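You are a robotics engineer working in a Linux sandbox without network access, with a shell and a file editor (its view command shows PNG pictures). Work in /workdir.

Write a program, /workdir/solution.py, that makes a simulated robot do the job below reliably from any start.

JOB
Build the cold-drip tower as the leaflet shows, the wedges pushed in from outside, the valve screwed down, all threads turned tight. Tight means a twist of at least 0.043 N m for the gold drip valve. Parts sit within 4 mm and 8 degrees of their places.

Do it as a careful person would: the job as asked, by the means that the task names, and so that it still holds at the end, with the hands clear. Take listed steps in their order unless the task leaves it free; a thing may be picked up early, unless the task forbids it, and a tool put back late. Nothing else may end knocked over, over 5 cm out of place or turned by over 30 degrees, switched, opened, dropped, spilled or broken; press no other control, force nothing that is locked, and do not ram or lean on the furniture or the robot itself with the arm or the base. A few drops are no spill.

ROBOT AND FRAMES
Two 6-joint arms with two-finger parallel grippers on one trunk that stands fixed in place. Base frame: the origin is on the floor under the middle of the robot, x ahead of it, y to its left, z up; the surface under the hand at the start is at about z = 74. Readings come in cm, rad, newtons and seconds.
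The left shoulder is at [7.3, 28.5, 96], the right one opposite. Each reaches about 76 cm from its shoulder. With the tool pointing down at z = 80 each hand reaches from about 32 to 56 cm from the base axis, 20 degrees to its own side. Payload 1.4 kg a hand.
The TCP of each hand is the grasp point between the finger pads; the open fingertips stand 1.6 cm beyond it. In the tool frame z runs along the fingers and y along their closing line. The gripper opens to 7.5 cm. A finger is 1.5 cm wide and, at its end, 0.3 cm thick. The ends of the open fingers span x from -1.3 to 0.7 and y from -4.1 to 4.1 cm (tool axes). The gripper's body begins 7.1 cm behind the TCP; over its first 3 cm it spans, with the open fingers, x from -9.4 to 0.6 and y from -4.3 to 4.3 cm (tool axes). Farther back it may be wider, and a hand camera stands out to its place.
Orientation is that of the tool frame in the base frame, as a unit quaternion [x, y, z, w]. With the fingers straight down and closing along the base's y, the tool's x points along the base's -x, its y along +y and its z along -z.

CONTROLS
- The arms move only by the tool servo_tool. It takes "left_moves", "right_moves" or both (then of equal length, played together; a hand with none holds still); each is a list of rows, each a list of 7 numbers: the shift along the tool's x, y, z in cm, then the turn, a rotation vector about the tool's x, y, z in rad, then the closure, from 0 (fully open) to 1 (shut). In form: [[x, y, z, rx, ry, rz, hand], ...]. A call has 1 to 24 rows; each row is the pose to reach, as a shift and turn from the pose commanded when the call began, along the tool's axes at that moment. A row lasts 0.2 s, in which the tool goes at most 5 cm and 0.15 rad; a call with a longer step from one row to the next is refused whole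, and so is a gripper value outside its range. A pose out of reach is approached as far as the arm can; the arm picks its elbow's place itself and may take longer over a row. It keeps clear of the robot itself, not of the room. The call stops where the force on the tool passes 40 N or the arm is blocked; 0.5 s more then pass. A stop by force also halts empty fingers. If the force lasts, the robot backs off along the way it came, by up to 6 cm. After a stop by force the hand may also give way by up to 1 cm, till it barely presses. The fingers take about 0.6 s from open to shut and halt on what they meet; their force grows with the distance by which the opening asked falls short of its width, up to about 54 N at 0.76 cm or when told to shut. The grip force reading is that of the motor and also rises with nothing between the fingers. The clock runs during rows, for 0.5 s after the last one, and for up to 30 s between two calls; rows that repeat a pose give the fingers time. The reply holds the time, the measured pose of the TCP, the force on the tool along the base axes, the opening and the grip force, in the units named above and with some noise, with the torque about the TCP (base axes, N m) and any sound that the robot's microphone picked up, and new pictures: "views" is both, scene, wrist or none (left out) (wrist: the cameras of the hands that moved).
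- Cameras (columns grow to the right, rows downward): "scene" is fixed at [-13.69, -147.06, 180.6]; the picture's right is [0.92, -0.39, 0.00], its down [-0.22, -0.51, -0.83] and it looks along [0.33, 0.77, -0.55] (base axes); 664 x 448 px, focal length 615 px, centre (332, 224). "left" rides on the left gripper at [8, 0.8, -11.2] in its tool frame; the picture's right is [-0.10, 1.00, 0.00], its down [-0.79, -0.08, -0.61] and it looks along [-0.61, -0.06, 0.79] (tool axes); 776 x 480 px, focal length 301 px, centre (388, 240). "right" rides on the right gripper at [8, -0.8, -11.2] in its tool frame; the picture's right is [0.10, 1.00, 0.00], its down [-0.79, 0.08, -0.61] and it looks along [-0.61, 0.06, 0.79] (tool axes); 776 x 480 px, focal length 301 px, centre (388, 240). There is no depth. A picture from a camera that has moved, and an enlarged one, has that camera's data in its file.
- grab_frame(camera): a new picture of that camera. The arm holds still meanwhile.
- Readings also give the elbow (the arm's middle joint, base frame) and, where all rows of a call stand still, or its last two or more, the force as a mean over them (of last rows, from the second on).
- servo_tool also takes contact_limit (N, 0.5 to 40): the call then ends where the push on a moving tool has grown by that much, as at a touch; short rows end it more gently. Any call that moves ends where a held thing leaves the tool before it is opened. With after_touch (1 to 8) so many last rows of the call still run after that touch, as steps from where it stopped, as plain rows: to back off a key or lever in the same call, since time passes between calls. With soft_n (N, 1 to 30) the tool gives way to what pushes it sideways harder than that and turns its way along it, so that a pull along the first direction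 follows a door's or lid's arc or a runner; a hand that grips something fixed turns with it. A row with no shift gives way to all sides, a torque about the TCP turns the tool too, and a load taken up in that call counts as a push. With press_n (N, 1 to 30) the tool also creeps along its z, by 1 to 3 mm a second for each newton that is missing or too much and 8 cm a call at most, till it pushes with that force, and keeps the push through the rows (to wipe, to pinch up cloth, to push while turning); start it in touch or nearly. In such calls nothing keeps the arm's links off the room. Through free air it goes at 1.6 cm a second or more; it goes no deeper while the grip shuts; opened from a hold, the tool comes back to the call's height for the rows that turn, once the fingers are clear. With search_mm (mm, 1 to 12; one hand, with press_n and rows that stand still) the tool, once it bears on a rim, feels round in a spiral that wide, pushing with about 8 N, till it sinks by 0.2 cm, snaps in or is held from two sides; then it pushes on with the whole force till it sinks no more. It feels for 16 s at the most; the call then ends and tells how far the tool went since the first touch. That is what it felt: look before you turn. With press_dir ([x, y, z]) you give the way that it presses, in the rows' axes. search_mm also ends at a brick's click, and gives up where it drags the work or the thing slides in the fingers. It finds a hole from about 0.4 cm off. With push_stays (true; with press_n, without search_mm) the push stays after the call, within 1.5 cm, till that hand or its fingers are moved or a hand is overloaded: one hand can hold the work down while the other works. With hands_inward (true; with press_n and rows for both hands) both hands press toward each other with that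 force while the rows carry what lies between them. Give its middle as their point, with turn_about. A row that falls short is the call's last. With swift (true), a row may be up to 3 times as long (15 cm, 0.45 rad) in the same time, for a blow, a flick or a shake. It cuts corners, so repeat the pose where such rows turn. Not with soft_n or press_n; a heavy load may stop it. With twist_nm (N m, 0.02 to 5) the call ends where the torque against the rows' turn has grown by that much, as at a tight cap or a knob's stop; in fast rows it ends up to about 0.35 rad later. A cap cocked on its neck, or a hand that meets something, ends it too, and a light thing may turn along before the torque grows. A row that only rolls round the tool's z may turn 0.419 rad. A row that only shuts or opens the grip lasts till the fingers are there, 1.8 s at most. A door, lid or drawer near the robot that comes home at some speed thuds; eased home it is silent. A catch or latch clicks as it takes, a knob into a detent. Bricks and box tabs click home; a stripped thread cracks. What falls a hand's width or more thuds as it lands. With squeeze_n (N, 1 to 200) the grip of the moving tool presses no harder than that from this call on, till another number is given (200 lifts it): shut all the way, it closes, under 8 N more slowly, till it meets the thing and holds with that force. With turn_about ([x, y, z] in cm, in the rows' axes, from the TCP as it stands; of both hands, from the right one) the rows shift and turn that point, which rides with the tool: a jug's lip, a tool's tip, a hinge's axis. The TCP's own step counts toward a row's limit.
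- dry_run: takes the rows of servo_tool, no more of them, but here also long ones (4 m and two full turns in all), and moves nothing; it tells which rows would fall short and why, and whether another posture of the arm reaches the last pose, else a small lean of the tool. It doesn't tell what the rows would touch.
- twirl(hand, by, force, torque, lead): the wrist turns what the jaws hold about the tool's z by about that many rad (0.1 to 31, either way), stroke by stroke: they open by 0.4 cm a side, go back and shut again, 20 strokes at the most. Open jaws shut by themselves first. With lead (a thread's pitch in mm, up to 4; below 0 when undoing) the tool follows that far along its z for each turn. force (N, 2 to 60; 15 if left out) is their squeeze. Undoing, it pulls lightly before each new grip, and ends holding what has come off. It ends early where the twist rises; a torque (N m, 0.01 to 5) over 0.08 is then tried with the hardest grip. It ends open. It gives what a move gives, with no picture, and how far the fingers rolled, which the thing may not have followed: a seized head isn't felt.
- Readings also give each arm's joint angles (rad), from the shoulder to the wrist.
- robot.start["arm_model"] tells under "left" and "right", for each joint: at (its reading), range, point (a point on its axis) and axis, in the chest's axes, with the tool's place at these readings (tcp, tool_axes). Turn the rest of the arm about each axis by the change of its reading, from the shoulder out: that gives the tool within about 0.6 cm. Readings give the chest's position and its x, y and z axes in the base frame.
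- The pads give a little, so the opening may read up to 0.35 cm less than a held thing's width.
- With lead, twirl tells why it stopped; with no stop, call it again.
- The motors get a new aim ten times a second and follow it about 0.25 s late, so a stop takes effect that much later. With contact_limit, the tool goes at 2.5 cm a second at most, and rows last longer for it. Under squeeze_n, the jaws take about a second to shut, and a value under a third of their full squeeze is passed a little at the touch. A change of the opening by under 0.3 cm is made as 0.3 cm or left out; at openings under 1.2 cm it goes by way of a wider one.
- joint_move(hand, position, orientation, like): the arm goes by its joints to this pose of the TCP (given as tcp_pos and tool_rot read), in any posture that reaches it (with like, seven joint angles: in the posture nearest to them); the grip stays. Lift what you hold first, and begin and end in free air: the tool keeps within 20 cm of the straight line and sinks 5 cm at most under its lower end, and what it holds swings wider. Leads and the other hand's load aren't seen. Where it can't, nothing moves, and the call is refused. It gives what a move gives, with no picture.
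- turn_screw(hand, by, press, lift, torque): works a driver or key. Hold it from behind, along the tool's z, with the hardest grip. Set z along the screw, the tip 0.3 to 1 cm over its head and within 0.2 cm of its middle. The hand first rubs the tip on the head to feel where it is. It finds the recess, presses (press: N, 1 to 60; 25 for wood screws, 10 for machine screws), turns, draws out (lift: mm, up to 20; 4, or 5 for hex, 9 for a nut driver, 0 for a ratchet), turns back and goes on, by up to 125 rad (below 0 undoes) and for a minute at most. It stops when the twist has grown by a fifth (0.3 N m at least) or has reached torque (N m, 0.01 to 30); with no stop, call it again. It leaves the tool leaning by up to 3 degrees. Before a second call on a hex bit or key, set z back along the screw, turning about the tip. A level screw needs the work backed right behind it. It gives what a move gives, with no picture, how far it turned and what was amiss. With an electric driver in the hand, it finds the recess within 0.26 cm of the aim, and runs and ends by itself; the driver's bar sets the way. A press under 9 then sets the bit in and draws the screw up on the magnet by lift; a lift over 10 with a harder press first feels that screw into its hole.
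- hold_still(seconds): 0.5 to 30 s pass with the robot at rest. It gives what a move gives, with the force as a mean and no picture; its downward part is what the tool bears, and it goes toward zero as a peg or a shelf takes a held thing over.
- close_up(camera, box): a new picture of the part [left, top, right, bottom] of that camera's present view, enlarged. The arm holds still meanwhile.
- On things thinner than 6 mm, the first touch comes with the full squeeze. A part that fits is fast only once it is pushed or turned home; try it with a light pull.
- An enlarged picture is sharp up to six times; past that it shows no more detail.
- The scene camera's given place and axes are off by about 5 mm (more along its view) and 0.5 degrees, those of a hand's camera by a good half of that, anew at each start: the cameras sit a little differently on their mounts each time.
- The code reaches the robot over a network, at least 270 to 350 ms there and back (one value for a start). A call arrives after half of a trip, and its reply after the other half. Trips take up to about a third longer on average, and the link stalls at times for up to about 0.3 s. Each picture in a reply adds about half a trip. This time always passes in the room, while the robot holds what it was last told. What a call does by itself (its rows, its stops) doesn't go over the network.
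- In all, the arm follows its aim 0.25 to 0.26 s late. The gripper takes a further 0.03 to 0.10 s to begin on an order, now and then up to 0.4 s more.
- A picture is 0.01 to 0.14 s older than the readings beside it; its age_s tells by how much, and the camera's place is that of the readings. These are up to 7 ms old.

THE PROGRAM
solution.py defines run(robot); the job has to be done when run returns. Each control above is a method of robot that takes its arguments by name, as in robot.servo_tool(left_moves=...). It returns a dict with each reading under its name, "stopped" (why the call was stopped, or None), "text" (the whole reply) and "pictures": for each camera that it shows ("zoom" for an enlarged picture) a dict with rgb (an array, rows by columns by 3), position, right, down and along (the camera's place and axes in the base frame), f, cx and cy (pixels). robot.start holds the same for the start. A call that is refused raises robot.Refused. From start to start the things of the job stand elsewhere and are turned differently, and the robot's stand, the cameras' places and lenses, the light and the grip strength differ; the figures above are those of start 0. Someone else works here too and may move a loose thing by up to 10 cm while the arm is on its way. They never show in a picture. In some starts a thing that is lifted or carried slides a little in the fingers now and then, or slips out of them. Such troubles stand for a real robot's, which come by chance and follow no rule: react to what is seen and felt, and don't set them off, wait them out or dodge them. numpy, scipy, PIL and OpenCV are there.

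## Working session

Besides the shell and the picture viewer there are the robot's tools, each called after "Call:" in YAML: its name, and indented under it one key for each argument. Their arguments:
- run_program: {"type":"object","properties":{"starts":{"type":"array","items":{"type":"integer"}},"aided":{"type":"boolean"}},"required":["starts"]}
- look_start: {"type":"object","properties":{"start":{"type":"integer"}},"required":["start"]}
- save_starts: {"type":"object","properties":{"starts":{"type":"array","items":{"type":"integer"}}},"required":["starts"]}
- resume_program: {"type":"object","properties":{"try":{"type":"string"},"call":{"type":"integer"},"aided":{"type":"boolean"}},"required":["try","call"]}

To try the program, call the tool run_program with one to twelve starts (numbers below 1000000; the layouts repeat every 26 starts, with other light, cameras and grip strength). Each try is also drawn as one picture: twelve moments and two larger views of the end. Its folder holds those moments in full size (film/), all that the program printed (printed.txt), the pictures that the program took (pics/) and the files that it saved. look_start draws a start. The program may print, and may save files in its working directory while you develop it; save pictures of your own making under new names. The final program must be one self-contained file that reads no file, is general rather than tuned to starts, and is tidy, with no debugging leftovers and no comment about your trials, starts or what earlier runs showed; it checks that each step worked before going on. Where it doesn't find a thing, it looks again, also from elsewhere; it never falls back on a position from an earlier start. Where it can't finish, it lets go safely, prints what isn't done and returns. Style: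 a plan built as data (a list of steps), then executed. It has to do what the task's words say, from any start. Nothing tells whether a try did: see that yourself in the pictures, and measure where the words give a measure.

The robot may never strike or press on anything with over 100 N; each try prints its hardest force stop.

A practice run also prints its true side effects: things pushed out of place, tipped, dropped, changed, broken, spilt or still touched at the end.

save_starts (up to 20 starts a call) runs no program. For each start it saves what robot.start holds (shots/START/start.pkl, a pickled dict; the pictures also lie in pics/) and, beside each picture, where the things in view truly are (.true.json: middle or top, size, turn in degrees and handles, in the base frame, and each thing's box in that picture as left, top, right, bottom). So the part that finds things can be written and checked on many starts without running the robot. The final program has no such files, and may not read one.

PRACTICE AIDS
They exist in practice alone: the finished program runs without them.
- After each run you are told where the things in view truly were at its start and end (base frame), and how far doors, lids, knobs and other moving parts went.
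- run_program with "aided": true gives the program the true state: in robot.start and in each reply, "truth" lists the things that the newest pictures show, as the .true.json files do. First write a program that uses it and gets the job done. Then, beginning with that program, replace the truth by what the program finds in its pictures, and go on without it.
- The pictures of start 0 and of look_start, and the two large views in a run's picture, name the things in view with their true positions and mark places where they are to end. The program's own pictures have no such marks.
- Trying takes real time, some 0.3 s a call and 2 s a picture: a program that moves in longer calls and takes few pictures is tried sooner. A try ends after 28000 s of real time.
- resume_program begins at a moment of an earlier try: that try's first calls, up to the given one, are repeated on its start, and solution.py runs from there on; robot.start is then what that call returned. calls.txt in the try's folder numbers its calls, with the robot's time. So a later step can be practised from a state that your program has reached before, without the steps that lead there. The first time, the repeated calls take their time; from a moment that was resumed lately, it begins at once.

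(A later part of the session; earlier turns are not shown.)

```bash
cd /workdir && cat src/40_belief.py src/45_arm.py src/50_planning.py
```

```text
# ---------------------------------------------------------------- what is known, and how well

class Trouble(Exception):
    """Something did not go as planned."""


def doubt(shift, angle, rise=None, yaw=None, pivot=(0, 0, 0)):
    """The covariance of a pose with these deviations, for turns about a pivot that is offset from its origin."""
    rise, yaw = shift if rise is None else rise, angle if yaw is None else yaw
    lever = np.eye(6)
    lever[:3, 3:] = skew(pivot)
    return lever @ np.diag(np.array([shift, shift, rise, angle, angle, yaw]) ** 2) @ lever.T


class Belief:
    """A Kalman filter over the errors of all nodes; each node owns a slice of the covariance."""

    def __init__(self):
        self.covariance, self.nodes = np.zeros((0, 0)), []

    def add(self, node, covariance):
        part = slice(len(self.covariance), len(self.covariance) + len(covariance))
        self.covariance = np.pad(self.covariance, (0, len(covariance)))
        self.covariance[part, part] = covariance
        self.nodes.append(node)
        return part

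    def replace(self, part, slope, noise):
        """The errors of one part become slope times all errors, plus noise."""
        rows = slope @ self.covariance
        self.covariance[part], self.covariance[:, part] = rows, rows.T
        self.covariance[part, part] = rows @ slope.T + noise

    def update(self, slope, information, pull):
        """Takes in a measurement of slope times the errors; pull is its information times its surprise."""
        shared = self.covariance @ slope.T
        gain = shared @ np.linalg.inv(np.eye(len(pull)) + information @ slope @ shared)
        step = gain @ pull
        self.covariance -= gain @ information @ shared.T
        self.covariance = (self.covariance + self.covariance.T) / 2 + np.diag((0.04 * step) ** 2)
        for node in self.nodes:
            node.correct(step[node.part])


class Node:
    """A frame whose pose in its parent, or in the room, is estimated."""

    def __init__(self, belief, parent, local, covariance):
        self.belief, self.parent, self.local = belief, parent, local
        self.part = belief.add(self, covariance)

    @property
    def outer(self):
        return self.parent.pose if self.parent else np.eye(4)

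    @property
    def pose(self):
        return self.outer @ self.local

    def own_slope(self, point):
        slope = np.kron(np.eye(2), self.outer[:3, :3])
        slope[:3, 3:] = skew(self.pose[:3, 3] - point) @ slope[3:, 3:]
        return slope

    def slope(self, point):
        """How this frame is nudged, about a point in the room, by each error of the belief."""
        slope = self.parent.slope(point) if self.parent else np.zeros((6, len(self.belief.covariance)))
        slope[:, self.part] += self.own_slope(point)
        return slope

    def doubt_from(self, other, point):
        """The covariance of this frame's pose as seen from another, about a point."""
        slope = self.slope(point) - other.slope(point)
        return slope @ self.belief.covariance @ slope.T

    def correct(self, step):
        self.local = nudged(self.local, step)

    def loosen(self, covariance):
        """Adds doubt that is given in the room's axes."""
        axes = np.kron(np.eye(2), self.outer[:3, :3])
        self.belief.covariance[self.part, self.part] += axes.T @ covariance @ axes

    def attach(self, parent):
        """From now on the frame rides with another parent."""
        here = self.pose
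        slope = self.slope(here[:3, 3]) - (parent.slope(here[:3, 3]) if parent else 0)
        self.parent = parent
        self.local = inverse(self.outer) @ here
        self.belief.replace(self.part, np.kron(np.eye(2), self.outer[:3, :3]).T @ slope, 0)

    def put(self, parent, where, covariance):
        """Forgets the frame's past and sets it at a pose in the room."""
        self.parent = parent
        self.local = inverse(self.outer) @ where
        self.belief.replace(self.part, np.zeros((6, len(self.belief.covariance))), 0)
        self.loosen(covariance)


# ---------------------------------------------------------------- an arm

FULL_OPENING = 7.5
FINGER_BACK = np.array([(0.65, 0.276, 1.6), (0.65, 0.759, -1.125), (0.65, 2.3, -4.8), (0.65, 2.3, -7.0)])
FINGER_PAD = np.array([(0.65, 0, 1.6), (-0.42, 0, 1.6), (-1.44, 0, 0.58), (-4.54, 0, -4.35)])


def both_fingers(points, opening):
    """Points of the finger on the tool's +y side, given from its pad, and their twins on the other."""
    points = np.array(points, float)
    points[..., 1] += opening / 2
    twins = points.copy()
    twins[..., 1] *= -1
    return np.concatenate([points, twins])


def balls(radius, xs, ys, zs):
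    return [(x, y, z, radius) for x in xs for y in ys for z in zs]


def finger_balls():
    """Balls that fill a finger; those of the tip, which is steered by sight, may come closer to things."""
    result = []
    for z in (1.38, 0.7, 0.0, -0.8, -1.7, -2.7, -3.9, -5.9):
        radius = max(np.interp(-z, -FINGER_BACK[:, 2], FINGER_BACK[:, 1]) / 2, 0.22)
        far = np.interp(-z, (-1.6, -0.6, 3.8, 5.1), (-0.45, -1.5, -5.5, -9.9))
        spared = np.interp(z, (-1.5, 0.7), (0, 0.4))
        result += balls(radius - spared, np.linspace(far + radius, 0.65 - radius, 2 + int(-far / (1 + radius))), [radius], [z])
    return np.array(result)


FINGER_BALLS = finger_balls()
PALM_BALLS = np.array(balls(1.2, np.linspace(-8.5, -0.5, 5), np.linspace(-3.6, 3.6, 5), [-7.4])
                      + balls(3.1, [-4.4], [0], np.linspace(-10.5, -18.5, 5)) + balls(1.5, [-8.3], [0], [-9.5])
                      + balls(3.9, [-11.2], [0], [-17.0]) + balls(0.7, np.linspace(-1, 6.5, 8), [0], [-12.3])
                      + balls(2.0, [8.4], [0], [-12.0]))
LINK_BALLS = {1: np.array(balls(4.2, [0], [0], np.linspace(0, 26.4, 6))),
              2: np.array(balls(3.8, np.linspace(4, 24.5, 6), [0], [6.0])),
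              3: np.array(balls(3.6, [0], [0], [-3.7]))}


class Tool(Node):
    """The tool's frame.  The true joint angles differ from the read ones by an offset, by sag under the
    hand's weight, by play on the side the motor pulls to, and by a slack that changes as they move."""
    MEANS = np.array([[0] * 6, [0, 0, 0, 1e-3, 0, 0], [2.7e-3, 1e-3, 1e-3, 1e-3, 2.5e-3, 2.5e-3], [0] * 6], float)
    DEVIATIONS = np.array([[0.02, 0.03, 0.03, 0.06, 0.04, 0.06], [1e-6, 3e-4, 3e-4, 8e-4, 1e-3, 1e-3],
                           [1e-3] * 6, [1.5e-3, 1.5e-3, 1.5e-3, 2.5e-3, 2.5e-3, 2.5e-3]])

    def __init__(self, belief, shoulder, reading):
        super().__init__(belief, shoulder, None, np.diag(self.DEVIATIONS.ravel() ** 2))
        self.errors, self.reading = self.MEANS.copy(), reading
        self.read(reading, np.zeros(6))

    @staticmethod
    def levers(joints):
        """The lever of the hand's weight about each joint, for rows of joint angles."""
        frames = chain(joints)
        arms = (frames[:, 6] @ (-3.5, 0, -9.0, 1))[:, None, :3] - frames[:, :6, :3, 3]
        return -cross(frames[:, range(6), :3, AXES].swapaxes(0, 1), arms)[..., 2]

    def read(self, reading, lag):
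        kept = np.exp(-np.abs(reading - self.reading) / 0.03 - 0.003)
        slack = slice(self.part.stop - 6, self.part.stop)
        slope = np.zeros((6, len(self.belief.covariance)))
        slope[:, slack] = np.diag(kept)
        self.belief.replace(slack, slope, np.diag((1 - kept ** 2) * self.DEVIATIONS[3] ** 2))
        self.errors[3] *= kept
        self.reading, self.side = reading, np.tanh(lag / 0.004)
        self.causes = np.array([np.ones(6), self.levers(reading)[0], -self.side, np.ones(6)])
        self.correct(np.zeros(24))

    def correct(self, step):
        self.errors += step.reshape(4, 6)
        self.joints = self.reading + (self.errors * self.causes).sum(0)
        self.frames = chain(self.joints)[0]
        self.local = self.frames[6]

    def own_slope(self, point):
        return np.tile(jacobian(self.outer @ self.frames, point), 4) * self.causes.ravel()

    def readings_for(self, joints):
        """What the motors will read at these true joint angles, play aside."""
        return joints - self.errors[0] - self.errors[1] * self.levers(joints)


class Arm:
    """One arm with its hand and camera.  It is steered by joint angles, with friction made up for."""
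    ROW_TIME, MOST_ROWS = 0.2, 24
    SCATTER = 0.002

    def __init__(self, world, side, start):
        self.world, self.side = world, side
        self.outward = 1 if side == 'left' else -1
        belief, reading = world.belief, read_joints(start, side)
        shoulder = Node(belief, None, pose((6, 30 * self.outward, 96)), np.diag(np.array([1.5, 0.6, 0.5, 0.01, 0.02, 0.005]) ** 2))
        self.nominal_shoulder = shoulder.pose
        self.tool = Tool(belief, shoulder, reading)
        self.nominal_mount = inverse(shoulder.pose @ chain(reading)[0, 6]) @ camera_pose(start['pictures'][side])
        self.camera = Camera(side, start['pictures'][side], belief, self.tool, self.nominal_mount, doubt(0.35, 0.004))
        self.aim, self.opening, self.closure = reading, start[side + '_width'], 0.0
        self.friction = np.outer((-1, 1), (0.007, 0.016, 0.016, 0.014, 0.012, 0.012))
        self.held = None

    @property
    def pose(self):
        return self.tool.pose

    @property
    def joints(self):
        return self.tool.joints

    def read(self, reply):
        reading = read_joints(reply, self.side)
        self.tool.read(reading, self.aim - reading)
        self.opening = reply[self.side + '_width']

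    def read_picture(self, picture):
        """The camera's place in a picture tells the present readings."""
        reading = joints_for(inverse(self.nominal_shoulder) @ camera_pose(picture) @ inverse(self.nominal_mount))
        self.tool.read(reading, self.aim - reading)

    def solve(self, tools):
        """True joint angles for tool poses in the room."""
        return joints_for(inverse(self.tool.outer) @ tools)

    def margin(self, joints):
        """How far rows of joint angles stay from the joints' limits and from a stretched elbow."""
        readings = self.tool.readings_for(np.nan_to_num(joints).reshape(-1, 6)).reshape(joints.shape)
        margin = np.minimum(np.minimum(readings - LOWEST, HIGHEST - readings).min(-1), (joints[..., 2] + 1.1) / 2)
        return np.nan_to_num(margin, nan=-1.0)

    def balls(self, joints, opening=None, load=None):
        """Centres, for each row of joint angles, and radii of balls that cover the load, the hand and the links."""
        frames = self.tool.outer @ chain(joints)
        hand = np.vstack([both_fingers(FINGER_BALLS, self.opening if opening is None else opening), PALM_BALLS])
        if load is not None:
            hand = np.vstack([np.pad(load, ((0, 0), (0, 1))), hand])
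        groups = {6: hand, **LINK_BALLS}
        centres = [group[:, :3] @ frames[:, i, :3, :3].swapaxes(1, 2) + frames[:, i, None, :3, 3] for i, group in groups.items()]
        return np.hstack(centres), np.concatenate([group[:, 3] for group in groups.values()])

    def resync(self):
        """Makes the commanded pose the read one."""
        self.aim = self.tool.reading
        here = self.nominal_shoulder @ chain(self.aim)[0, 6]
        try:
            self.world.call('joint_move', hand=self.side, position=here[:3, 3].tolist(),
                            orientation=Rotation.from_matrix(here[:3, :3]).as_quat().tolist())
        except self.world.robot.Refused:
            pass

    def send(self, aims, **options):
        """Commands rows of motor angles."""
        aims = np.vstack([self.aim, np.clip(aims, LOWEST + 0.004, HIGHEST - 0.004)])
        counts = np.ceil(row_lengths(aims, 4.8, 0.145) + 1e-9).astype(int)
        aims = np.vstack([np.linspace(a, b, n + 1)[1:] for a, b, n in zip(aims, aims[1:], counts)])
        for batch in np.array_split(aims, int(np.ceil(len(aims) / self.MOST_ROWS))):
            moves = inverse(chain(self.aim)[0, 6]) @ chain(batch)[:, 6]
            rows = [[*move[:3, 3].tolist(), *turn_of(move[:3, :3]).tolist(), self.closure] for move in moves]
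            self.aim = batch[-1]
            reply = self.world.call('servo_tool', **{self.side + '_moves': rows}, **options)
            if reply['stopped'] or np.abs(self.aim - self.tool.reading).max() > 0.2:
                self.resync()
                raise Trouble(f"the {self.side} arm was stopped: {reply['stopped'] or 'it was held back'}")

    def follow(self, path, free=True):
        """Moves through rows of true joint angles; in free air it learns the joints' friction from the move."""
        tool, before = self.tool, self.tool.reading
        readings = tool.readings_for(np.vstack([tool.joints, path]))
        readings = readings[1:] - readings[0] + before
        aims, turning_point, way = [], before, np.zeros(6)
        for reading, ahead in zip([before, *readings], [readings[min(3, len(path) - 1)], *readings]):
            moved = ahead - turning_point
            going = (np.abs(moved) > 0.001) | (moved * way > 0)
            way, turning_point = np.where(going, np.sign(moved), way), np.where(going, reading, turning_point)
            pulled = reading + tool.errors[2] * (way - tool.side) + np.where(way > 0, self.friction[1], self.friction[0])
            aims.append(np.where(way == 0, before + np.clip(self.aim - before, *0.7 * self.friction), pulled))
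        self.send(aims + aims[-1:] * 2)
        if free:
            lag, pulling = self.aim - tool.reading, np.array([way < 0, way > 0])
            stuck = (tool.reading - before) * way < 0.003 + tool.errors[2] * (1 - way * tool.side)
            learnt = self.friction + 0.5 * (lag + stuck * way * 0.002 - self.friction)
            self.friction = np.where(pulling, np.clip(learnt, [[-0.06], [0.001]], [[-0.001], [0.05]]), self.friction)

    def swing_to(self, joints, pace=1.0):
        """Moves along a straight line in joint space, easing in and out."""
        length = row_lengths(np.linspace(self.joints, joints, 9), 3.6 * pace, 0.11 * pace).max() * 8
        for goal in np.linspace(self.joints, joints, int(length / 17) + 2)[1:]:
            self.follow(self.joints + eased(length / (int(length / 17) + 1)) * (goal - self.joints), free=False)

    def line(self, start, goal, shares):
        """Joint angles at these shares of the straight way between two tool poses."""
        step = difference(goal, start)
        return self.solve(np.array([nudged(start, step * share) for share in np.ravel(shares)]))

    def glide(self, goal, speed=4.0, free=True):
        """Moves the tool along a straight line."""
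        step = difference(goal, self.pose)
        path = self.line(self.pose, goal, eased(max(np.linalg.norm(step[:3]), 25 * np.linalg.norm(step[3:])) / speed / self.ROW_TIME))
        if self.margin(path).min() < -0.12:
            raise Trouble(f'the {self.side} arm cannot reach there')
        self.follow(path, free)

    def trim(self, error, point, tolerance, free=True):
        """Makes a small nudge about a point with those joints whose scatter harms it least."""
        slope = jacobian(self.tool.outer @ self.tool.frames, point) / tolerance[:, None]
        room = self.tool.reading - np.array([LOWEST, HIGHEST]) + (self.friction - [[0.004], [-0.004]])
        slopes = slope * SUBSETS[:, None]
        steps = np.linalg.solve(slopes.swapaxes(1, 2) @ slopes + 50 * np.eye(6), slopes.swapaxes(1, 2) @ (error / tolerance)[:, None])[..., 0]
        steps = np.clip(np.sign(steps) * np.maximum(np.abs(steps), 0.0025) * SUBSETS, np.minimum(-room[0], 0), np.maximum(-room[1], 0))
        costs = ((steps @ slope.T - error / tolerance) ** 2).sum(1) + (slopes ** 2).sum((1, 2)) * self.SCATTER ** 2
        step = steps[costs.argmin()]
        count = 1 + int(np.abs(step).max() / 0.015)
        self.follow(self.joints + np.arange(1, count + 1)[:, None] / count * step, free)

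    def grip(self, opening, squeeze=None):
        """Sets the fingers' opening; with a squeeze, they shut until they hold with that force."""
        self.closure = 1.0 if squeeze else float(np.clip(1 - opening / FULL_OPENING, 0, 1))
        here = self.tool.reading + np.clip(self.aim - self.tool.reading, *0.7 * self.friction)
        self.send([here] * (7 if squeeze else 4), **({'squeeze_n': squeeze} if squeeze else {}))


SUBSETS = np.array(list(itertools.product((0, 1), repeat=6)))[1:]


def row_lengths(joints, shift, angle):
    """The steps between rows of joint angles, as multiples of an allowed shift or turn of the tool."""
    tools = chain(joints)[:, 6]
    shifts = np.linalg.norm(np.diff(tools[:, :3, 3], axis=0), axis=1)
    cosines = ((tools[1:, :3, :3] * tools[:-1, :3, :3]).sum((1, 2)) - 1) / 2
    return np.maximum(shifts / shift, np.arccos(np.clip(cosines, -1, 1)) / angle)


def eased(rows):
    """Shares of a way that takes about that many rows at full speed, as a column."""
    count = int(np.ceil(rows)) + 2
    speeds = np.minimum(np.minimum(np.arange(1, count + 1), np.arange(count, 0, -1)), 3)
    return (np.cumsum(speeds) / speeds.sum())[:, None]


# ---------------------------------------------------------------- keeping clear

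TRUNK = Shape([((-25, 15.5), (-43, 43), (70, 87.5)), ((-25, 7), (-7, 7), (70, 170))], lines=box_lines(-25, 15.5, 43, 70, 170))
SHOULDER_ROOM = 8.5


class Space:
    """The room as one arm meets it, with a given opening and load; things maps each obstacle to its pose."""

    def __init__(self, arm, things, opening=None, load=None, other=None):
        self.arm, self.opening, self.load = arm, opening, load
        self.solids = [(thing.shape, inverse(where)) for thing, where in things.items()]
        self.other = other.balls(other.joints, load=load_of(other)) if other else None

    def clearance(self, joints, enough=3.0):
        """The least distance to anything for each row of joint angles, told up to enough."""
        centres, radii = self.arm.balls(joints, self.opening, self.load)
        gaps = np.minimum(centres[..., 2] - TABLE - radii, enough)
        hand = slice(len(radii) - sum(map(len, LINK_BALLS.values())))
        own = np.linalg.norm(centres[:, hand, :2] - self.arm.tool.outer[:2, 3], axis=2) - SHOULDER_ROOM - radii[hand]
        gaps[:, hand] = np.minimum(gaps[:, hand], own)
        low, high = centres.min((0, 1)), centres.max((0, 1))
        for shape, back in self.solids + [(TRUNK, np.eye(4))]:
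            middle = back[:3, :3].T @ (shape.middle - back[:3, 3])
            if np.linalg.norm(middle - np.clip(middle, low, high)) > shape.radius + enough + 4:
                continue
            local = centres @ back[:3, :3].T + back[:3, 3]
            near = np.maximum(shape.low - local, local - shape.high).max(2) < enough + radii
            gaps[near] = np.minimum(gaps[near], shape.distance(local[near]) - np.broadcast_to(radii, near.shape)[near])
        if self.other:
            for centre, radius in zip(*coarse(self.other[0][0], self.other[1])):
                gaps = np.minimum(gaps, np.linalg.norm(centres - centre, axis=2) - radii - radius - 1.5)
        return gaps.min(1)

    def passable(self, a, b, need):
        """Whether the straight way between two postures keeps clear; need tells the clearance due along it."""
        path = np.linspace(a, b, 3 + int(np.abs(b - a) @ (45, 45, 45, 30, 22, 16) / 2.0))
        return all((self.clearance(part) >= need(part)).all() for part in (path[::4], path))

    def route(self, goal):
        """Postures to pass on a clear way to the goal."""
        start = self.arm.joints
        ends = np.array([start, goal])
        at_ends = self.clearance(ends) - 0.15

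        def need(path):
            away = np.linalg.norm((path[:, None] - ends) * (45, 45, 45, 30, 22, 16), axis=2)
            return np.minimum((at_ends + 0.08 * np.maximum(away - 3, 0)).min(1), 2.2)

        if self.passable(start, goal, need):
            return [goal]
        random = np.random.default_rng(0)
        trees = [[(start, None)], [(goal, None)]]
        for attempt in range(500):
            grown, other = trees[attempt % 2], trees[1 - attempt % 2]
            share, wildness = random.uniform() ** 2, 0.1 + attempt / 300
            via = grown[0][0] + share * (other[0][0] - grown[0][0]) + wildness * random.normal(size=6) * (1, 1, 1, 1, 0.5, 1)
            via += random.uniform() * np.array([0, -0.7, 0.5, 0, 0, 0])
            if self.arm.margin(via[None])[0] < 0.02 or self.clearance(via)[0] < need(via[None])[0]:
                continue
            links = [min(tree, key=lambda node: np.abs(node[0] - via).sum()) for tree in (grown, other)]
            if not self.passable(links[0][0], via, need):
                continue
            grown.append((via, links[0]))
            if self.passable(via, links[1][0], need):
                way = branch(grown[-1])[::-1] + branch(links[1])
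                return self.shortened(way[::-1] if attempt % 2 else way, need)
        raise Trouble(f'there is no clear way for the {self.arm.side} arm')

    def shortened(self, way, need):
        result = [0]
        while result[-1] < len(way) - 1:
            result.append(next(i for i in range(len(way) - 1, result[-1], -1)
                               if i == result[-1] + 1 or self.passable(way[result[-1]], way[i], need)))
        return [way[i] for i in result[1:]]


def branch(node):
    return [node[0]] + (branch(node[1]) if node[1] else [])


def coarse(centres, radii):
    """Fewer, larger balls that cover the given ones."""
    result, left = [], np.ones(len(radii), bool)
    while left.any():
        i = np.flatnonzero(left)[radii[left].argmax()]
        reach = np.linalg.norm(centres - centres[i], axis=1) + radii
        covered = left & (reach <= max(radii[i], 3.0) + 0.5)
        result.append((centres[i], reach[covered].max()))
        left &= ~covered
    return map(np.array, zip(*result))


def load_of(arm):
    """Points of what an arm holds, in its tool's frame."""
    return carry(arm.held.local, arm.held.shape.hull) if arm.held else None
```

```bash
cd /workdir && cat src/52_grasps.py src/55_world.py src/60_hands.py
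```

```text
# ---------------------------------------------------------------- ways to hold the parts

Grasp = namedtuple('Grasp', 'tool width cost')
Grasp.__doc__ = "The tool's pose in a part's frame, the part's width there, and a penalty."
PAD = np.array([0.1, 0, 1.0])
TILTS = (-15, 0, 10, 20, 30, 38, 45, 50)
STANDOFF = 5.0


def pinch(point, heading, tilt, width, cost=0.0):
    axes = tool_axes(heading * DEG, tilt * DEG)
    return Grasp(pose(point - axes @ PAD, axes), width, cost)


def pinches(lowest, width, tilts=TILTS, x=0.0, headings=(0,), cost=0.0):
    """Grasps whose fingertips come down to a height on the part."""
    return [pinch((x, 0, lowest + 0.6 * np.cos(tilt * DEG) + 0.55 * np.sin(abs(tilt) * DEG)), heading, tilt, width, cost)
            for tilt in tilts for heading in headings]


GRASPS = {
    'base': pinches(0.7, 2.63, TILTS[1:7], x=9.19, headings=(90, -90)),
    'upright': [pinch((0, 0, height), 90, tilt, 1.2) for height, tilt in ((19.5, 10), (19, 25), (17.5, 40), (16, 55), (14, 70), (13, 85))],
    'short shelf': pinches(0.25, 5.8, (-8, 0, 8), x=-4.5) + pinches(0.25, 5.8, (20, 35, 45), x=-3.0),
    'long shelf': pinches(0.25, 5.8, TILTS[:7]) + pinches(0.25, 5.8, TILTS[1:7], x=-3.5, cost=0.3),
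    'wedge': pinches(0.3, 1.6, x=-0.95, headings=(0, 180)),
    'dish': pinches(0.62, 5.8),
    'carafe': pinches(2.3, 5.0),
    'collar': pinches(0.7, 4.8),
    'brewing glass': pinches(3.4, 5.6, TILTS + (60,)),
    'basket': pinches(3.9, 5.6, TILTS + (60,)),
    'spreader': pinches(0.65, 1.56),
    'blue glass': pinches(4.2, 5.6, TILTS + (60,)),
    'lid': pinches(0.8, 5.6),
    'valve': [pinch(KNOB * Z, 0, tilt, 2.6) for tilt in (60, 72, 84, 96, 108, 120, 130, -45, -60, -75, -90)],
}


def turns_of(kind):
    """The turns about its own axis that leave a part as it was."""
    count = 24 if SHAPES[kind].round else KINDS[kind].turns
    return np.array([flat_pose(0, 0, 2 * np.pi * i / count, 0) for i in range(count)])


def opening_for(grasp, kind, letting_go=False):
    return min(grasp.width + (0.8 if letting_go or kind == 'base' else 1.5), FULL_OPENING)


def backed(tools, distance):
    return tools @ pose(-distance * Z)


def grasp_costs(arm, thing, where, things, lift, letting_go=False):
    """What each grasp and turn costs at a pose of a part, which also has to travel by lift; things maps obstacles to poses."""
    grasps = GRASPS[thing.kind]
    tools = where @ turns_of(thing.kind) @ np.array([grasp.tool for grasp in grasps])[:, None]
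    ways = [tools, backed(tools, STANDOFF / 2), backed(tools, STANDOFF), pose(lift / 2) @ tools, pose(lift) @ tools]
    joints = arm.solve(np.stack(ways, 2))
    margin = arm.margin(joints).min(2)
    costs = np.full(margin.shape, np.inf)
    feasible = margin > 0.03
    if feasible.any():
        opening = opening_for(grasps[0], thing.kind, letting_go)
        room = Space(arm, things, opening).clearance(joints[feasible]).reshape(-1, len(ways)).min(1)
        own = Space(arm, {thing: where}, opening).clearance(joints[feasible][:, 0])
        penalties = np.array([grasp.cost for grasp in grasps])[np.nonzero(feasible)[0]]
        costs[feasible] = np.where((room > 0.15) & (own > 0.15), 0.6 / np.maximum(room, 0.1) + 0.08 / np.minimum(margin[feasible], 0.4)
                                   + penalties, np.inf)
    return costs


# ---------------------------------------------------------------- watching the table

def camera_pose(picture):
    axes = np.array([picture['right'], picture['down'], picture['along']]).T
    return pose(picture['position'], Rotation.from_matrix(axes).as_matrix())


class Camera(Node):
    def __init__(self, name, picture, belief, parent, local, covariance):
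        super().__init__(belief, parent, local, covariance)
        self.name = name
        self.lens = {'rgb': np.zeros_like(picture['rgb']), **{key: picture[key] for key in ('f', 'cx', 'cy')}}


class Thing(Node):
    def __init__(self, belief, kind, where, covariance):
        super().__init__(belief, None, where, covariance)
        self.kind, self.shape = kind, SHAPES[kind]

    @property
    def middle(self):
        return carry(self.pose, self.shape.middle)

    @property
    def corners(self):
        return carry(self.pose, self.shape.corners)


class World:
    """The robot and the things around it, as far as they are known."""

    def __init__(self, robot):
        self.robot, self.belief, self.things, self.log = robot, Belief(), [], []
        self.arms = self.left, self.right = [Arm(self, side, robot.start) for side in ('left', 'right')]
        picture = robot.start['pictures']['scene']
        self.scene = Camera('scene', picture, self.belief, None, camera_pose(picture), doubt(0.7, 0.008))

    def call(self, control, **arguments):
        reply = getattr(self.robot, control)(**arguments)
        for arm in self.arms if 'left_joint angles' in reply else ():
            arm.read(reply)
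        return reply

    def other(self, arm):
        return self.left if arm is self.right else self.right

    def all(self, kind):
        return [thing for thing in self.things if thing.kind == kind]

    def missing(self):
        return [kind for kind in KINDS if len(self.all(kind)) < KINDS[kind].count]

    def view(self, camera, picture, where=None):
        """A view with the robot's own parts marked as standing in the way."""
        view = View(picture, camera.pose if where is None else where)
        view.source = camera
        for arm in self.arms:
            if arm.camera is camera:
                tool = view.camera @ inverse(camera.local)
                pieces = [[*FINGER_BACK[:2], *FINGER_PAD[:3], (-2.6, 0, -1.125)],
                          [*FINGER_BACK[1:], (0.65, 0, -7), (-9.9, 0, -5.1), (-9.9, 2.3, -7), (-2.6, 0, -1.125)]]
                for half in [half for piece in pieces for half in np.split(both_fingers(piece, arm.opening), 2)]:
                    view.cover(carry(tool, half), view.mask)
                view.cover(carry(tool, list(itertools.product((-9.6, 0.9), (-5.2, 5.2), (-5.9, -14)))), view.mask)
                view.mask = cv2.dilate(view.mask, np.ones((5 + 2 * int(view.focal / 300),) * 2, np.uint8))
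            else:
                centres, radii = arm.balls(arm.joints)
                view.balls = np.vstack([view.balls, np.column_stack([centres[0], radii + 0.1])])
        return view

    def picture(self, camera, points=None, most=4.0):
        """A new view, enlarged on these points."""
        whole = View(camera.lens, camera.pose)
        pixels = np.clip(whole.project(points)[0] if points is not None else [(0, 0), whole.size], 0, whole.size)
        share = np.clip(((pixels.max(0) - pixels.min(0) + 16) / whole.size).max(), 1 / most, 1)
        if share > 0.85:
            return self.view(camera, self.call('grab_frame', camera=camera.name)['pictures'][camera.name])
        corner = np.clip((pixels.max(0) + pixels.min(0) - share * whole.size) / 2, 0, (1 - share) * whole.size)
        box_ = [*map(int, corner), *map(int, corner + share * whole.size)]
        return self.view(camera, self.call('close_up', camera=camera.name, box=box_)['pictures']['zoom'])

    def fit(self, view, shape, where, covariance, ignored=None):
        """Fits a shape whose pose, as the view's camera sees it, has this covariance."""
        view.camera = view.source.pose
        view.solids = [(thing.shape, thing.pose) for thing in self.things if thing is not ignored]
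        ray = unit(carry(where, shape.middle) - view.camera[:3, 3])
        slopes = np.array([np.hstack([np.eye(3), -skew(offset)]) for offset in shape.corners @ where[:3, :3].T])
        slopes = (np.eye(3) - np.outer(ray, ray)) @ slopes
        reach = 2.2 * np.sqrt(np.trace(slopes @ covariance @ slopes.swapaxes(1, 2), axis1=1, axis2=2).mean())
        prior = np.linalg.inv(covariance + 1e-8 * np.eye(6))
        if reach < 0.7:
            return fit_pose(view, shape, where, prior, reach / 2), prior
        span = 0 if shape.round and lean_of(where) < 0.5 else min(int(np.sqrt(covariance[5, 5]) * shape.radius * 4), 6)
        return search(view, shape, where, prior, min(reach, 8.0), np.arange(-span, span + 1) * 0.45 / shape.radius), prior

    def observe(self, view, thing, leeway=1.0):
        """Corrects the belief by a thing's edges.  Tells whether it was seen, or None if it is out of sight."""
        where = thing.pose
        slope = thing.slope(where[:3, 3]) - view.source.slope(where[:3, 3])
        expected = slope @ self.belief.covariance @ slope.T
        moved = leeway ** 2 * doubt(0.12, 0.012, pivot=thing.middle - where[:3, 3])
        fit, prior = self.fit(view, thing.shape, where, expected + moved, thing)
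        thing.support = fit.support
        if fit.share < 0.1 or fit.length < 2:
            return None
        if fit.support < (0.4 if thing.shape.clear else 0.5):
            return False
        pull = (fit.information + prior) @ difference(fit.pose, where)
        tight = expected @ np.linalg.inv(np.eye(6) + fit.information @ expected)
        if pull @ (np.linalg.inv(fit.information + prior) - tight) @ pull > 20:
            thing.loosen(moved)
        self.belief.update(slope, fit.information, pull)
        return True

    def landmarks(self, view, most=8, besides=()):
        """Corrects the belief by the solid things that show best in a view."""
        def shown(thing):
            pixels, depth = view.project(carry(thing.pose, thing.shape.points[::8]))
            return view.shows(pixels).sum() / depth.mean() * (3 if thing.kind == 'base' else 1)

        plain = [thing for thing in self.things if not thing.shape.clear and thing.kind != 'leaflet' and thing not in besides]
        return sum(bool(self.observe(view, thing)) for thing in sorted(filter(shown, plain), key=shown, reverse=True)[:most])

    def look(self, camera, things, around=None, leeway=1.0):
        """Takes a close picture of things, or of points around which they matter; tells which were seen."""
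        view = self.picture(camera, np.vstack([thing.corners for thing in things]) if around is None else around)
        return [self.observe(view, thing, leeway) for thing in things]

    def find_fingers(self, arm):
        """Calibrates a hand camera's mount by the outline of the fingers."""
        lines = [pair for line in (FINGER_BACK[:3], FINGER_PAD) for pair in zip(line, line[1:])] + [(FINGER_BACK[0], FINGER_PAD[0])]
        shape = Shape([box(-1, 1, 1, -1, 1)], lines=both_fingers(lines, arm.opening), clear=True)
        view = self.picture(arm.camera, carry(arm.pose, list(itertools.product((0.65,), (-6, 6), (2.5, -4)))))
        view.mask[:], view.balls, where = 0, view.balls[:0], arm.pose
        prior = np.linalg.inv(arm.tool.doubt_from(arm.camera, where[:3, 3]))
        fit = search(view, shape, where, prior, 1.2)
        if fit.support > 0.6:
            slope = arm.tool.slope(where[:3, 3]) - arm.camera.slope(where[:3, 3])
            self.belief.update(slope, fit.information, (fit.information + prior) @ difference(fit.pose, where))
        return fit.support > 0.6

    def explained(self, view):
        """A mask of what the robot and the known things cover in a view."""
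        taken = view.mask.copy()
        for thing in self.things:
            for piece in thing.shape.pieces:
                view.cover(carry(thing.pose, piece), taken)
        pixels, depths = view.project(view.balls[:, :3])
        for pixel, depth, radius in zip(pixels, depths, view.balls[:, 3]):
            if depth > 2 * radius:
                cv2.circle(taken, np.clip(pixel, -2e4, 2e4).astype(int).tolist(), int(radius * view.focal / depth), 1, -1)
        return cv2.dilate(taken, np.ones((3, 3), np.uint8))

    def try_kind(self, view, kind, where, shift):
        """Fits a kind of thing near a resting pose; tells the fit and how much speaks for it, 0 if it is not there."""
        shape, slope = SHAPES[kind], view.source.slope(where[:3, 3])
        covariance = np.diag(np.diag(slope @ self.belief.covariance @ slope.T) * (0, 0, 1, 1, 1, 0))
        fit = self.fit(view, shape, where, covariance + resting_doubt(kind, where, shift, shift / shape.radius))[0]
        inside, around = likeness(view, kind, fit.pose, np.zeros((1, 3)), self.explained(view))
        self.why = (fit.support, inside[0], around[0], fit.share)
        plausible = inside[0] > (0.2 if shape.clear else 0.38) and around[0] > (0.75 if kind == 'wedge' else 0.45)
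        plausible = (plausible or shape.radius > 7 and fit.support > 0.72) and fit.share > 0.45
        if KINDS[kind].stuff == 'white':
            middle = sampled(view, 'white', carry(fit.pose, WHITE_MIDDLES[kind] * Z), view.mask, 0)
            plausible = plausible and (middle > 0.5) == (kind == 'spreader')
        plausible = plausible and fit.support > LEAST_SUPPORT.get(kind, 0.55) and self.vacant(kind, fit.pose)
        return fit, (fit.support - 0.4) * fit.length * plausible

    def guesses(self, view, kind):
        if kind == 'upright':
            return [resting(kind, *carry(rack.pose, side * RACK_PITCH / 2 * X)[:2], yaw_of(rack.pose))
                    for rack in self.all('rack') for side in (-1, 1)]
        return sightings(view, kind, self.explained(view))

    def scan(self, view, kinds):
        """Looks for missing things in a view and confirms each by a close picture."""
        for kind in [kind for kind in kinds if kind in self.missing()]:
            shape = SHAPES[kind]
            view.camera, view.solids = view.source.pose, []
            for guess in self.guesses(view, kind):
                if kind in self.missing() and self.vacant(kind, guess):
                    fit = self.try_kind(view, kind, guess, 0.5)[0]
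                    if fit.support > LEAST_SUPPORT.get(kind, 0.55) - 0.15 and fit.share > 0.25:
                        around = carry(fit.pose, shape.corners + 1.5 * np.sign(shape.corners - shape.middle))
                        self.confirm(self.picture(view.source, around, 6.0), kind, fit.pose)

    def vacant(self, kind, where):
        """Whether no known thing fills the place."""
        inner = carry(where, SHAPES[kind].hull)
        return all((thing.shape.distance(carry(inverse(thing.pose), inner)) < -0.3).mean() < 0.15 and
                   np.linalg.norm(thing.middle - carry(where, SHAPES[kind].middle)) > (0.5 if 'rest' in (kind, thing.kind) else 2.5)
                   for thing in self.things)

    def confirm(self, view, kind, where):
        """Takes a sighting in, as the kind of thing that fits the view best."""
        pixel = view.project(carry(where, SHAPES[kind].middle))[0]
        fits = {}
        for rival in next((group for group in LOOK_ALIKE if kind in group), [kind]):
            spot = view.on_level(pixel, carry(resting(rival, 0, 0, 0), SHAPES[rival].middle)[2])
            fits[rival] = self.try_kind(view, rival, resting(rival, *spot[:2], yaw_of(where)), 0.3 if rival == kind else 0.6)
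            self.log.append((kind, rival, carry(fits[rival][0].pose, SHAPES[rival].middle), fits[rival][1], *self.why))
        kind = max(fits, key=lambda name: fits[name][1])
        fit, merit = fits[kind]
        if merit > 0 and kind in self.missing():
            usual = resting(kind, *carry(fit.pose, SHAPES[kind].middle)[:2], yaw_of(fit.pose))
            thing = Thing(self.belief, kind, usual, resting_doubt(kind, usual, 4.0))
            slope = thing.slope(usual[:3, 3]) - view.source.slope(usual[:3, 3])
            self.belief.update(slope, fit.information, fit.information @ difference(fit.pose, usual))
            self.things.append(thing)

    def search_with(self, camera):
        """Scans all that a camera sees: the whole picture, then, for small things, its parts."""
        whole = self.picture(camera)
        self.landmarks(whole)
        self.scan(whole, KINDS)
        for corner in itertools.product((0, 0.32, 0.64), repeat=2):
            small = [kind for kind in self.missing() if SHAPES[kind].radius < 7]
            pixels = (corner + np.mgrid[0:0.36:6j, 0:0.36:6j].reshape(2, -1).T) * (whole.size - 1)
            spots = whole.on_level(pixels, TABLE)[:, :2]
            useful = ((spots > TABLE_LOW) & (spots < TABLE_HIGH)).all(1) & whole.shows(pixels, 0)
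            if small and useful.mean() > 0.2:
                box_ = [int(value) for value in (*pixels[0], *pixels[-1])]
                self.scan(self.view(camera, self.call('close_up', camera=camera.name, box=box_)['pictures']['zoom']), small)


# ---------------------------------------------------------------- moving about

def space_for(arm, without=(), opening=None):
    """The room as it is now, for an arm with what it holds."""
    world = arm.world
    things = {thing: thing.pose for thing in world.things if thing is not arm.held and thing not in without}
    return Space(arm, things, opening, load_of(arm), world.other(arm))


def travel(arm, joints, pace=1.0):
    for via in space_for(arm).route(joints):
        if np.abs(via - arm.joints).max() > 0.03:
            arm.swing_to(via, pace)


def park(arm):
    travel(arm, np.array([arm.outward * 1.1, -0.3, 0.45, -0.45, 0, 0]))


LOOKOUTS = ((32, 46, 96, 5, 6), (36, 34, 96, 20, 38), (32, 10, 96, -70, 22), (24, 40, 96, 5, -10), (44, 58, 102, 35, 30))


def lookout(arm, x, y, z, heading, tilt):
    """A high posture from which the hand's camera sees a part of the arm's side of the table."""
    return arm.solve(pose((x, y * arm.outward, z), tool_axes(heading * arm.outward * DEG, tilt * DEG)))
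```

```bash
cd /workdir && cat dev.py && cat tmp/fake.py && cat tmp/p1.py && cat tmp/s6.py && ls exp runs | head -80
```

```text
import glob,pickle,sys,json,time,os
os.environ.setdefault('OPENBLAS_NUM_THREADS','1')
for _f in sorted(glob.glob('/workdir/src/*.py')): exec(compile(open(_f).read(),_f,'exec'))
from PIL import Image
np.set_printoptions(precision=3,suppress=True,linewidth=170)
NAMES={'walnut tower base':'base','walnut upright':'upright','bamboo wedge':'wedge','short walnut shelf':'short shelf','long walnut shelf':'long shelf','gold drip dish':'dish','small glass carafe':'carafe','white carafe collar':'collar','short brewing glass':'brewing glass','steel tea basket':'basket','white drip spreader':'spreader','tall blue water glass':'blue glass','round walnut lid':'lid','gold drip valve':'valve'}
def true_pose(t):
    k=NAMES.get(t['name'])
    if k is None: return None,None
    S=SHAPES[k];R=turn(Z*t['yaw']*DEG)
    if k=='wedge':R=R@turn(Z*np.pi)
    if k=='valve':R=R@turn(Y*t['tilt']*DEG)
    return k,pose(np.array(t['centre'])-R@S.middle,R)
def cam_of(p):
    return pose(p['position'],Rotation.from_matrix(np.array([p['right'],p['down'],p['along']]).T).as_matrix())
def draw(view,items,crop=True,size=None,gain=True,im=None):
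    im=view.rgb.astype(float)
    if gain: im=(np.clip(im/np.percentile(im,99.5),0,1)**.7*255)
    im=im.astype(np.uint8);box=[0,0,*view.size];PP=[]
    for S,T in items:
        P=view.edges(S,T,gap=4)[0];PP.append(view.project(carry(T,P))[0])
    if crop and PP and len(np.vstack(PP)):
        A=np.vstack(PP);c=(A.min(0)+A.max(0))/2;h=(A.max(0)-A.min(0)).max()*.6;box=[c[0]-h,c[1]-h,c[0]+h,c[1]+h]
    s=(size or 440)/(box[2]-box[0]) if crop else (size or view.size[0])/view.size[0]
    M=np.array([[s,0,-box[0]*s],[0,s,-box[1]*s]]);out=cv2.warpAffine(im,M,(round((box[2]-box[0])*s),round((box[3]-box[1])*s)),flags=cv2.INTER_CUBIC)
    for i,P in enumerate(PP):
        for u in P: cv2.circle(out,tuple(((u-box[:2])*s*16).astype(int).tolist()),12,[(255,0,0),(0,255,0),(255,255,0),(0,255,255),(255,0,255)][i%5],-1,cv2.LINE_AA,4)
    return out
def sheet(ims,cols,name='tmp/v.png'):
    h=max(i.shape[0] for i in ims);w=max(i.shape[1] for i in ims);W=np.zeros((h*((len(ims)+cols-1)//cols),w*cols,3),np.uint8)
    for n,i in enumerate(ims): W[h*(n//cols):h*(n//cols)+i.shape[0],w*(n%cols):w*(n%cols)+i.shape[1]]=i
    Image.fromarray(W).save(name)
def plot(series,w=400,h=220,title='',ylim=None,dots=True):
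    im=np.full((h,w,3),255,np.uint8);xs=np.concatenate([np.asarray(s[0],float) for s in series]);ys=np.concatenate([np.asarray(s[1],float) for s in series])
    x0,x1=xs.min(),xs.max()+1e-9;y0,y1=ylim or (np.nanmin(ys),np.nanmax(ys)+1e-9)
    f=lambda x,y:(int(30+(x-x0)/(x1-x0)*(w-36)),int(h-14-(y-y0)/(y1-y0)*(h-30)))
    cv2.line(im,f(x0,0),f(x1,0),(200,200,200))
    for i,(x,y) in enumerate(series):
        c=[(220,0,0),(0,140,0),(0,0,220),(200,120,0),(160,0,160),(0,150,150)][i%6];P=[f(a,b) for a,b in zip(x,y) if np.isfinite(b)]
        if dots!='only':cv2.polylines(im,[np.array(P)],False,c,1,cv2.LINE_AA)
        if dots:
            for p in P:cv2.circle(im,p,1,c,-1)
    for t,p in((title,(40,11)),('%.3g'%y1,(0,22)),('%.3g'%y0,(0,h-14)),('%.3g'%x0,(30,h-2)),('%.3g'%x1,(w-40,h-2))):cv2.putText(im,t,p,0,.38,(0,0,0),1,cv2.LINE_AA)
    return im
exec(open('/workdir/dev.py').read())
def layout(s):
    D={}
    for ss in (s,s+26):
      for c in ('scene','left','right'):
        f=f'/workdir/shots/{ss}/pics/000_{c}.true.json'
        if os.path.exists(f):
          for t in json.load(open(f))['things']: D[(t['name'],tuple(t['centre']))]=t
      break
    return list(D.values())
dec=lambda p:{**p,'rgb':cv2.imdecode(p['rgb'],1)}
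class Fake:
    class Refused(Exception):pass
    def __init__(s,n):
        s.start,s.out=pickle.load(open(f'/workdir/runs/016_start{n}/log.pkl','rb'));s.n=0;s.truth=[(NAMES[t['name']],np.array(t['centre']),t) for t in layout(n) if t['name'] in NAMES]
    def goto(s,w,i):
        o=s.o=s.out[i];s.whole=dec(o['whole']);H,W=s.whole['rgb'].shape[:2];k=s.k=4 if o['cam']=='scene' else 3
        s.big=cv2.resize(s.whole['rgb'],(W*k,H*k),interpolation=cv2.INTER_CUBIC)
        for b,z in o['tiles']:
            z=dec(z);r=s.whole['f']*k/z['f'];M=np.array([[r,0,s.whole['cx']*k-.5-r*(z['cx']-.5)],[0,r,s.whole['cy']*k-.5-r*(z['cy']-.5)]])
            M[:,2]-=np.array(b[:2])*k
            t=cv2.warpAffine(z['rgb'],M,((b[2]-b[0])*k,(b[3]-b[1])*k),flags=cv2.INTER_CUBIC,borderMode=cv2.BORDER_REPLICATE)
            ref=s.whole['rgb'][b[1]:b[3],b[0]:b[2]].astype(float);sm=cv2.resize(t,ref.shape[1::-1],interpolation=cv2.INTER_AREA).astype(float)
            g=np.median(((ref+1)/(sm+1)).reshape(-1,3),0)
            s.big[b[1]*k:b[3]*k,b[0]*k:b[2]*k]=np.clip(t*g,0,255)
        for a,aim in zip(w.arms,o['aim']):
            a.aim=aim.copy()
            if a.side==o['cam']: a.read_picture(s.whole)
            else: a.tool.read(aim-np.array([a.outward*.007,-.014,.014,0,0,0]),np.zeros(6))
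    def grab_frame(s,camera):
        s.n+=1;return {**s.o['r'],'pictures':{camera:s.whole}}
    def close_up(s,camera,box):
        s.n+=1;H,W=s.whole['rgb'].shape[:2];z=W/(box[2]-box[0]);h=round((box[3]-box[1])*z);k=s.k
        im=cv2.resize(s.big[box[1]*k:box[3]*k,box[0]*k:box[2]*k],(W,h),interpolation=cv2.INTER_AREA if z<k else cv2.INTER_CUBIC)
        return {'pictures':{'zoom':{**s.whole,'rgb':im,'f':s.whole['f']*z,'cx':(s.whole['cx']-box[0])*z,'cy':(s.whole['cy']-box[1])*z}}}
def report(w,R):
    o=[]
    for t in w.things:
        c=[np.linalg.norm(t.middle-m) for k,m,_ in R.truth if k==t.kind]
        o.append('%s%s'%(t.kind[:7],'' if not c else ' %.1f'%min(c) if min(c)<3 else ' WRONG(%.0f,%.0f)'%tuple(t.middle[:2])))
    return ', '.join(o)+'  MISSING '+str(w.missing())
def pose_of(k,t):
    yaw=t['yaw']*DEG+(np.pi if k=='wedge' else 0)
    T=resting(k,*t['centre'][:2],yaw)
    if 'shelf' in k: T[2,3]=t['centre'][2]-.6
    return T
def seed(w,R):
    for k,m,t in R.truth:
        T=pose_of(k,t);C=resting_doubt(k,T,.06,.015)
        if 'shelf' in k: C=doubt(.08,.1 if t['tilt'] else .003,.08,.02,(0,0,.6))
        w.things.append(Thing(w.belief,k,T,C))
    w.things.sort(key=lambda t:list(KINDS).index(t.kind))
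    U=w.all('upright')
    if len(U)==2:
        d=U[1].middle-U[0].middle;T=resting('rack',*((U[0].middle+U[1].middle)/2)[:2],np.arctan2(d[1],d[0]));w.things.append(Thing(w.belief,'rack',T,resting_doubt('rack',T,.1,.02)))
exec(open('/workdir/tmp/fake.py').read())
R=Fake(1);w=World(R)
TW=[('upright',(-7.2,0,.4),0,3.5*Z),('upright',(7.2,0,.4),0,3.5*Z),('dish',(0,0,1.55),0,3*Z),('carafe',(0,0,1.95),0,3*Z),('collar',(0,0,7.35),0,3*Z),('short shelf',(0,0,11.6),0,13.6*Z),('brewing glass',(0,0,10.2),0,4*Z),('basket',(0,0,11.66),0,5*Z),('spreader',(0,0,15.7),0,3*Z),('long shelf',(0,0,21.1),0,4.2*Z),('wedge',(-8.3,0,22.3),0,-2.5*X),('wedge',(8.3,0,22.3),np.pi,2.5*X),('blue glass',(0,0,19.7),0,4*Z),('lid',(0,0,26.5),0,2.5*Z),('valve',(0,0,21.3),0,8*Z)]
class Th:
    def __init__(s,k): s.kind=k;s.shape=SHAPES[k]
def site(B,verbose=False):
    things={Th('base'):B};out=[]
    for k,p,yaw,lift in TW:
        t=Th(k);T=B@pose(p,turn(Z*yaw));c=[grasp_costs(a,t,T,things,B[:3,:3]@lift,True).min(1) for a in w.arms];things[t]=T;out.append(c)
        if verbose: print('%-13s'%k,*[' '.join('%3.1f'%x if x<10 else ' - ' for x in ci)+' |' for ci in c])
    return out
if __name__=='__main__':
    t0=time.time();site(flat_pose(*eval(sys.argv[1])),True);print(time.time()-t0)
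exec(open('/workdir/tmp/fake.py').read())
from multiprocessing import Pool
def job(a):
    s,views=a
    R=Fake(s);w=World(R);t0=time.time();rep=[]
    for i in views:
        R.goto(w,i);cam=w.scene if i==0 else [a for a in w.arms if a.side==R.o['cam']][0].camera
        if i and not w.missing(): break
        w.search_with(cam);rep.append(len(w.missing()))
    L=[]
    for kind,rival,m,merit,*why in w.log:
        d=[(np.linalg.norm(m-c),k) for k,c,_ in R.truth];dd,k=min(d)
        L.append((s,rival,k if dd<3.2 else '-',merit,*why))
    bad=[x for x in report(w,R).split('  MISSING')[0].split(', ') if 'WRONG' in x]
    return '%d %.0fs n%d %s %s missing %s'%(s,time.time()-t0,R.n,rep,bad,w.missing()),L
views=eval(sys.argv[1]);S=list(map(int,sys.argv[2:])) or [1,2,3,6,8,9,11,12,14,19]
with Pool(2) as p: res=p.map(job,[(s,views) for s in S],1)
for r,_ in res: print(r)
L=[x for _,l in res for x in l];f=lambda x:'%d:%s %d/%d/%d/%d m%.1f'%(x[0],x[2][:5],*(np.array(x[4:])*100),x[3])
for kind in KINDS:
    T=[x for x in L if x[1]==kind and (x[2]==kind or kind not in NAMES.values())];F=[x for x in L if x[1]==kind and x not in T and x[3]>0]
    print(kind,'| ok',len([x for x in T if x[3]>0]),np.round(np.percentile([x[3:] for x in T if x[3]>0] or [[0]*5],10,axis=0),2),'| lost',*[f(x) for x in T if x[3]==0][:5],'| false',*[f(x) for x in sorted(F,key=lambda x:-x[3])[:4]])
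exp:
e1.py
e2.py
e3.py
e4.py
e5.py
e6.py
e7.py
e8.py
e9.py
kin0.py

runs:
002_start0
004_start11
005_start11
006_start11
007_start11
008_start10
008_start11
008_start17
008_start19
009_start12
009_start34
009_start7
009_start8
010_start19
011_start12
011_start6
011_start8
012_start0
012_start12
013_start0
014_start0
015_start0
016_start1
016_start11
016_start12
016_start14
016_start19
016_start2
016_start3
016_start6
016_start8
016_start9
```

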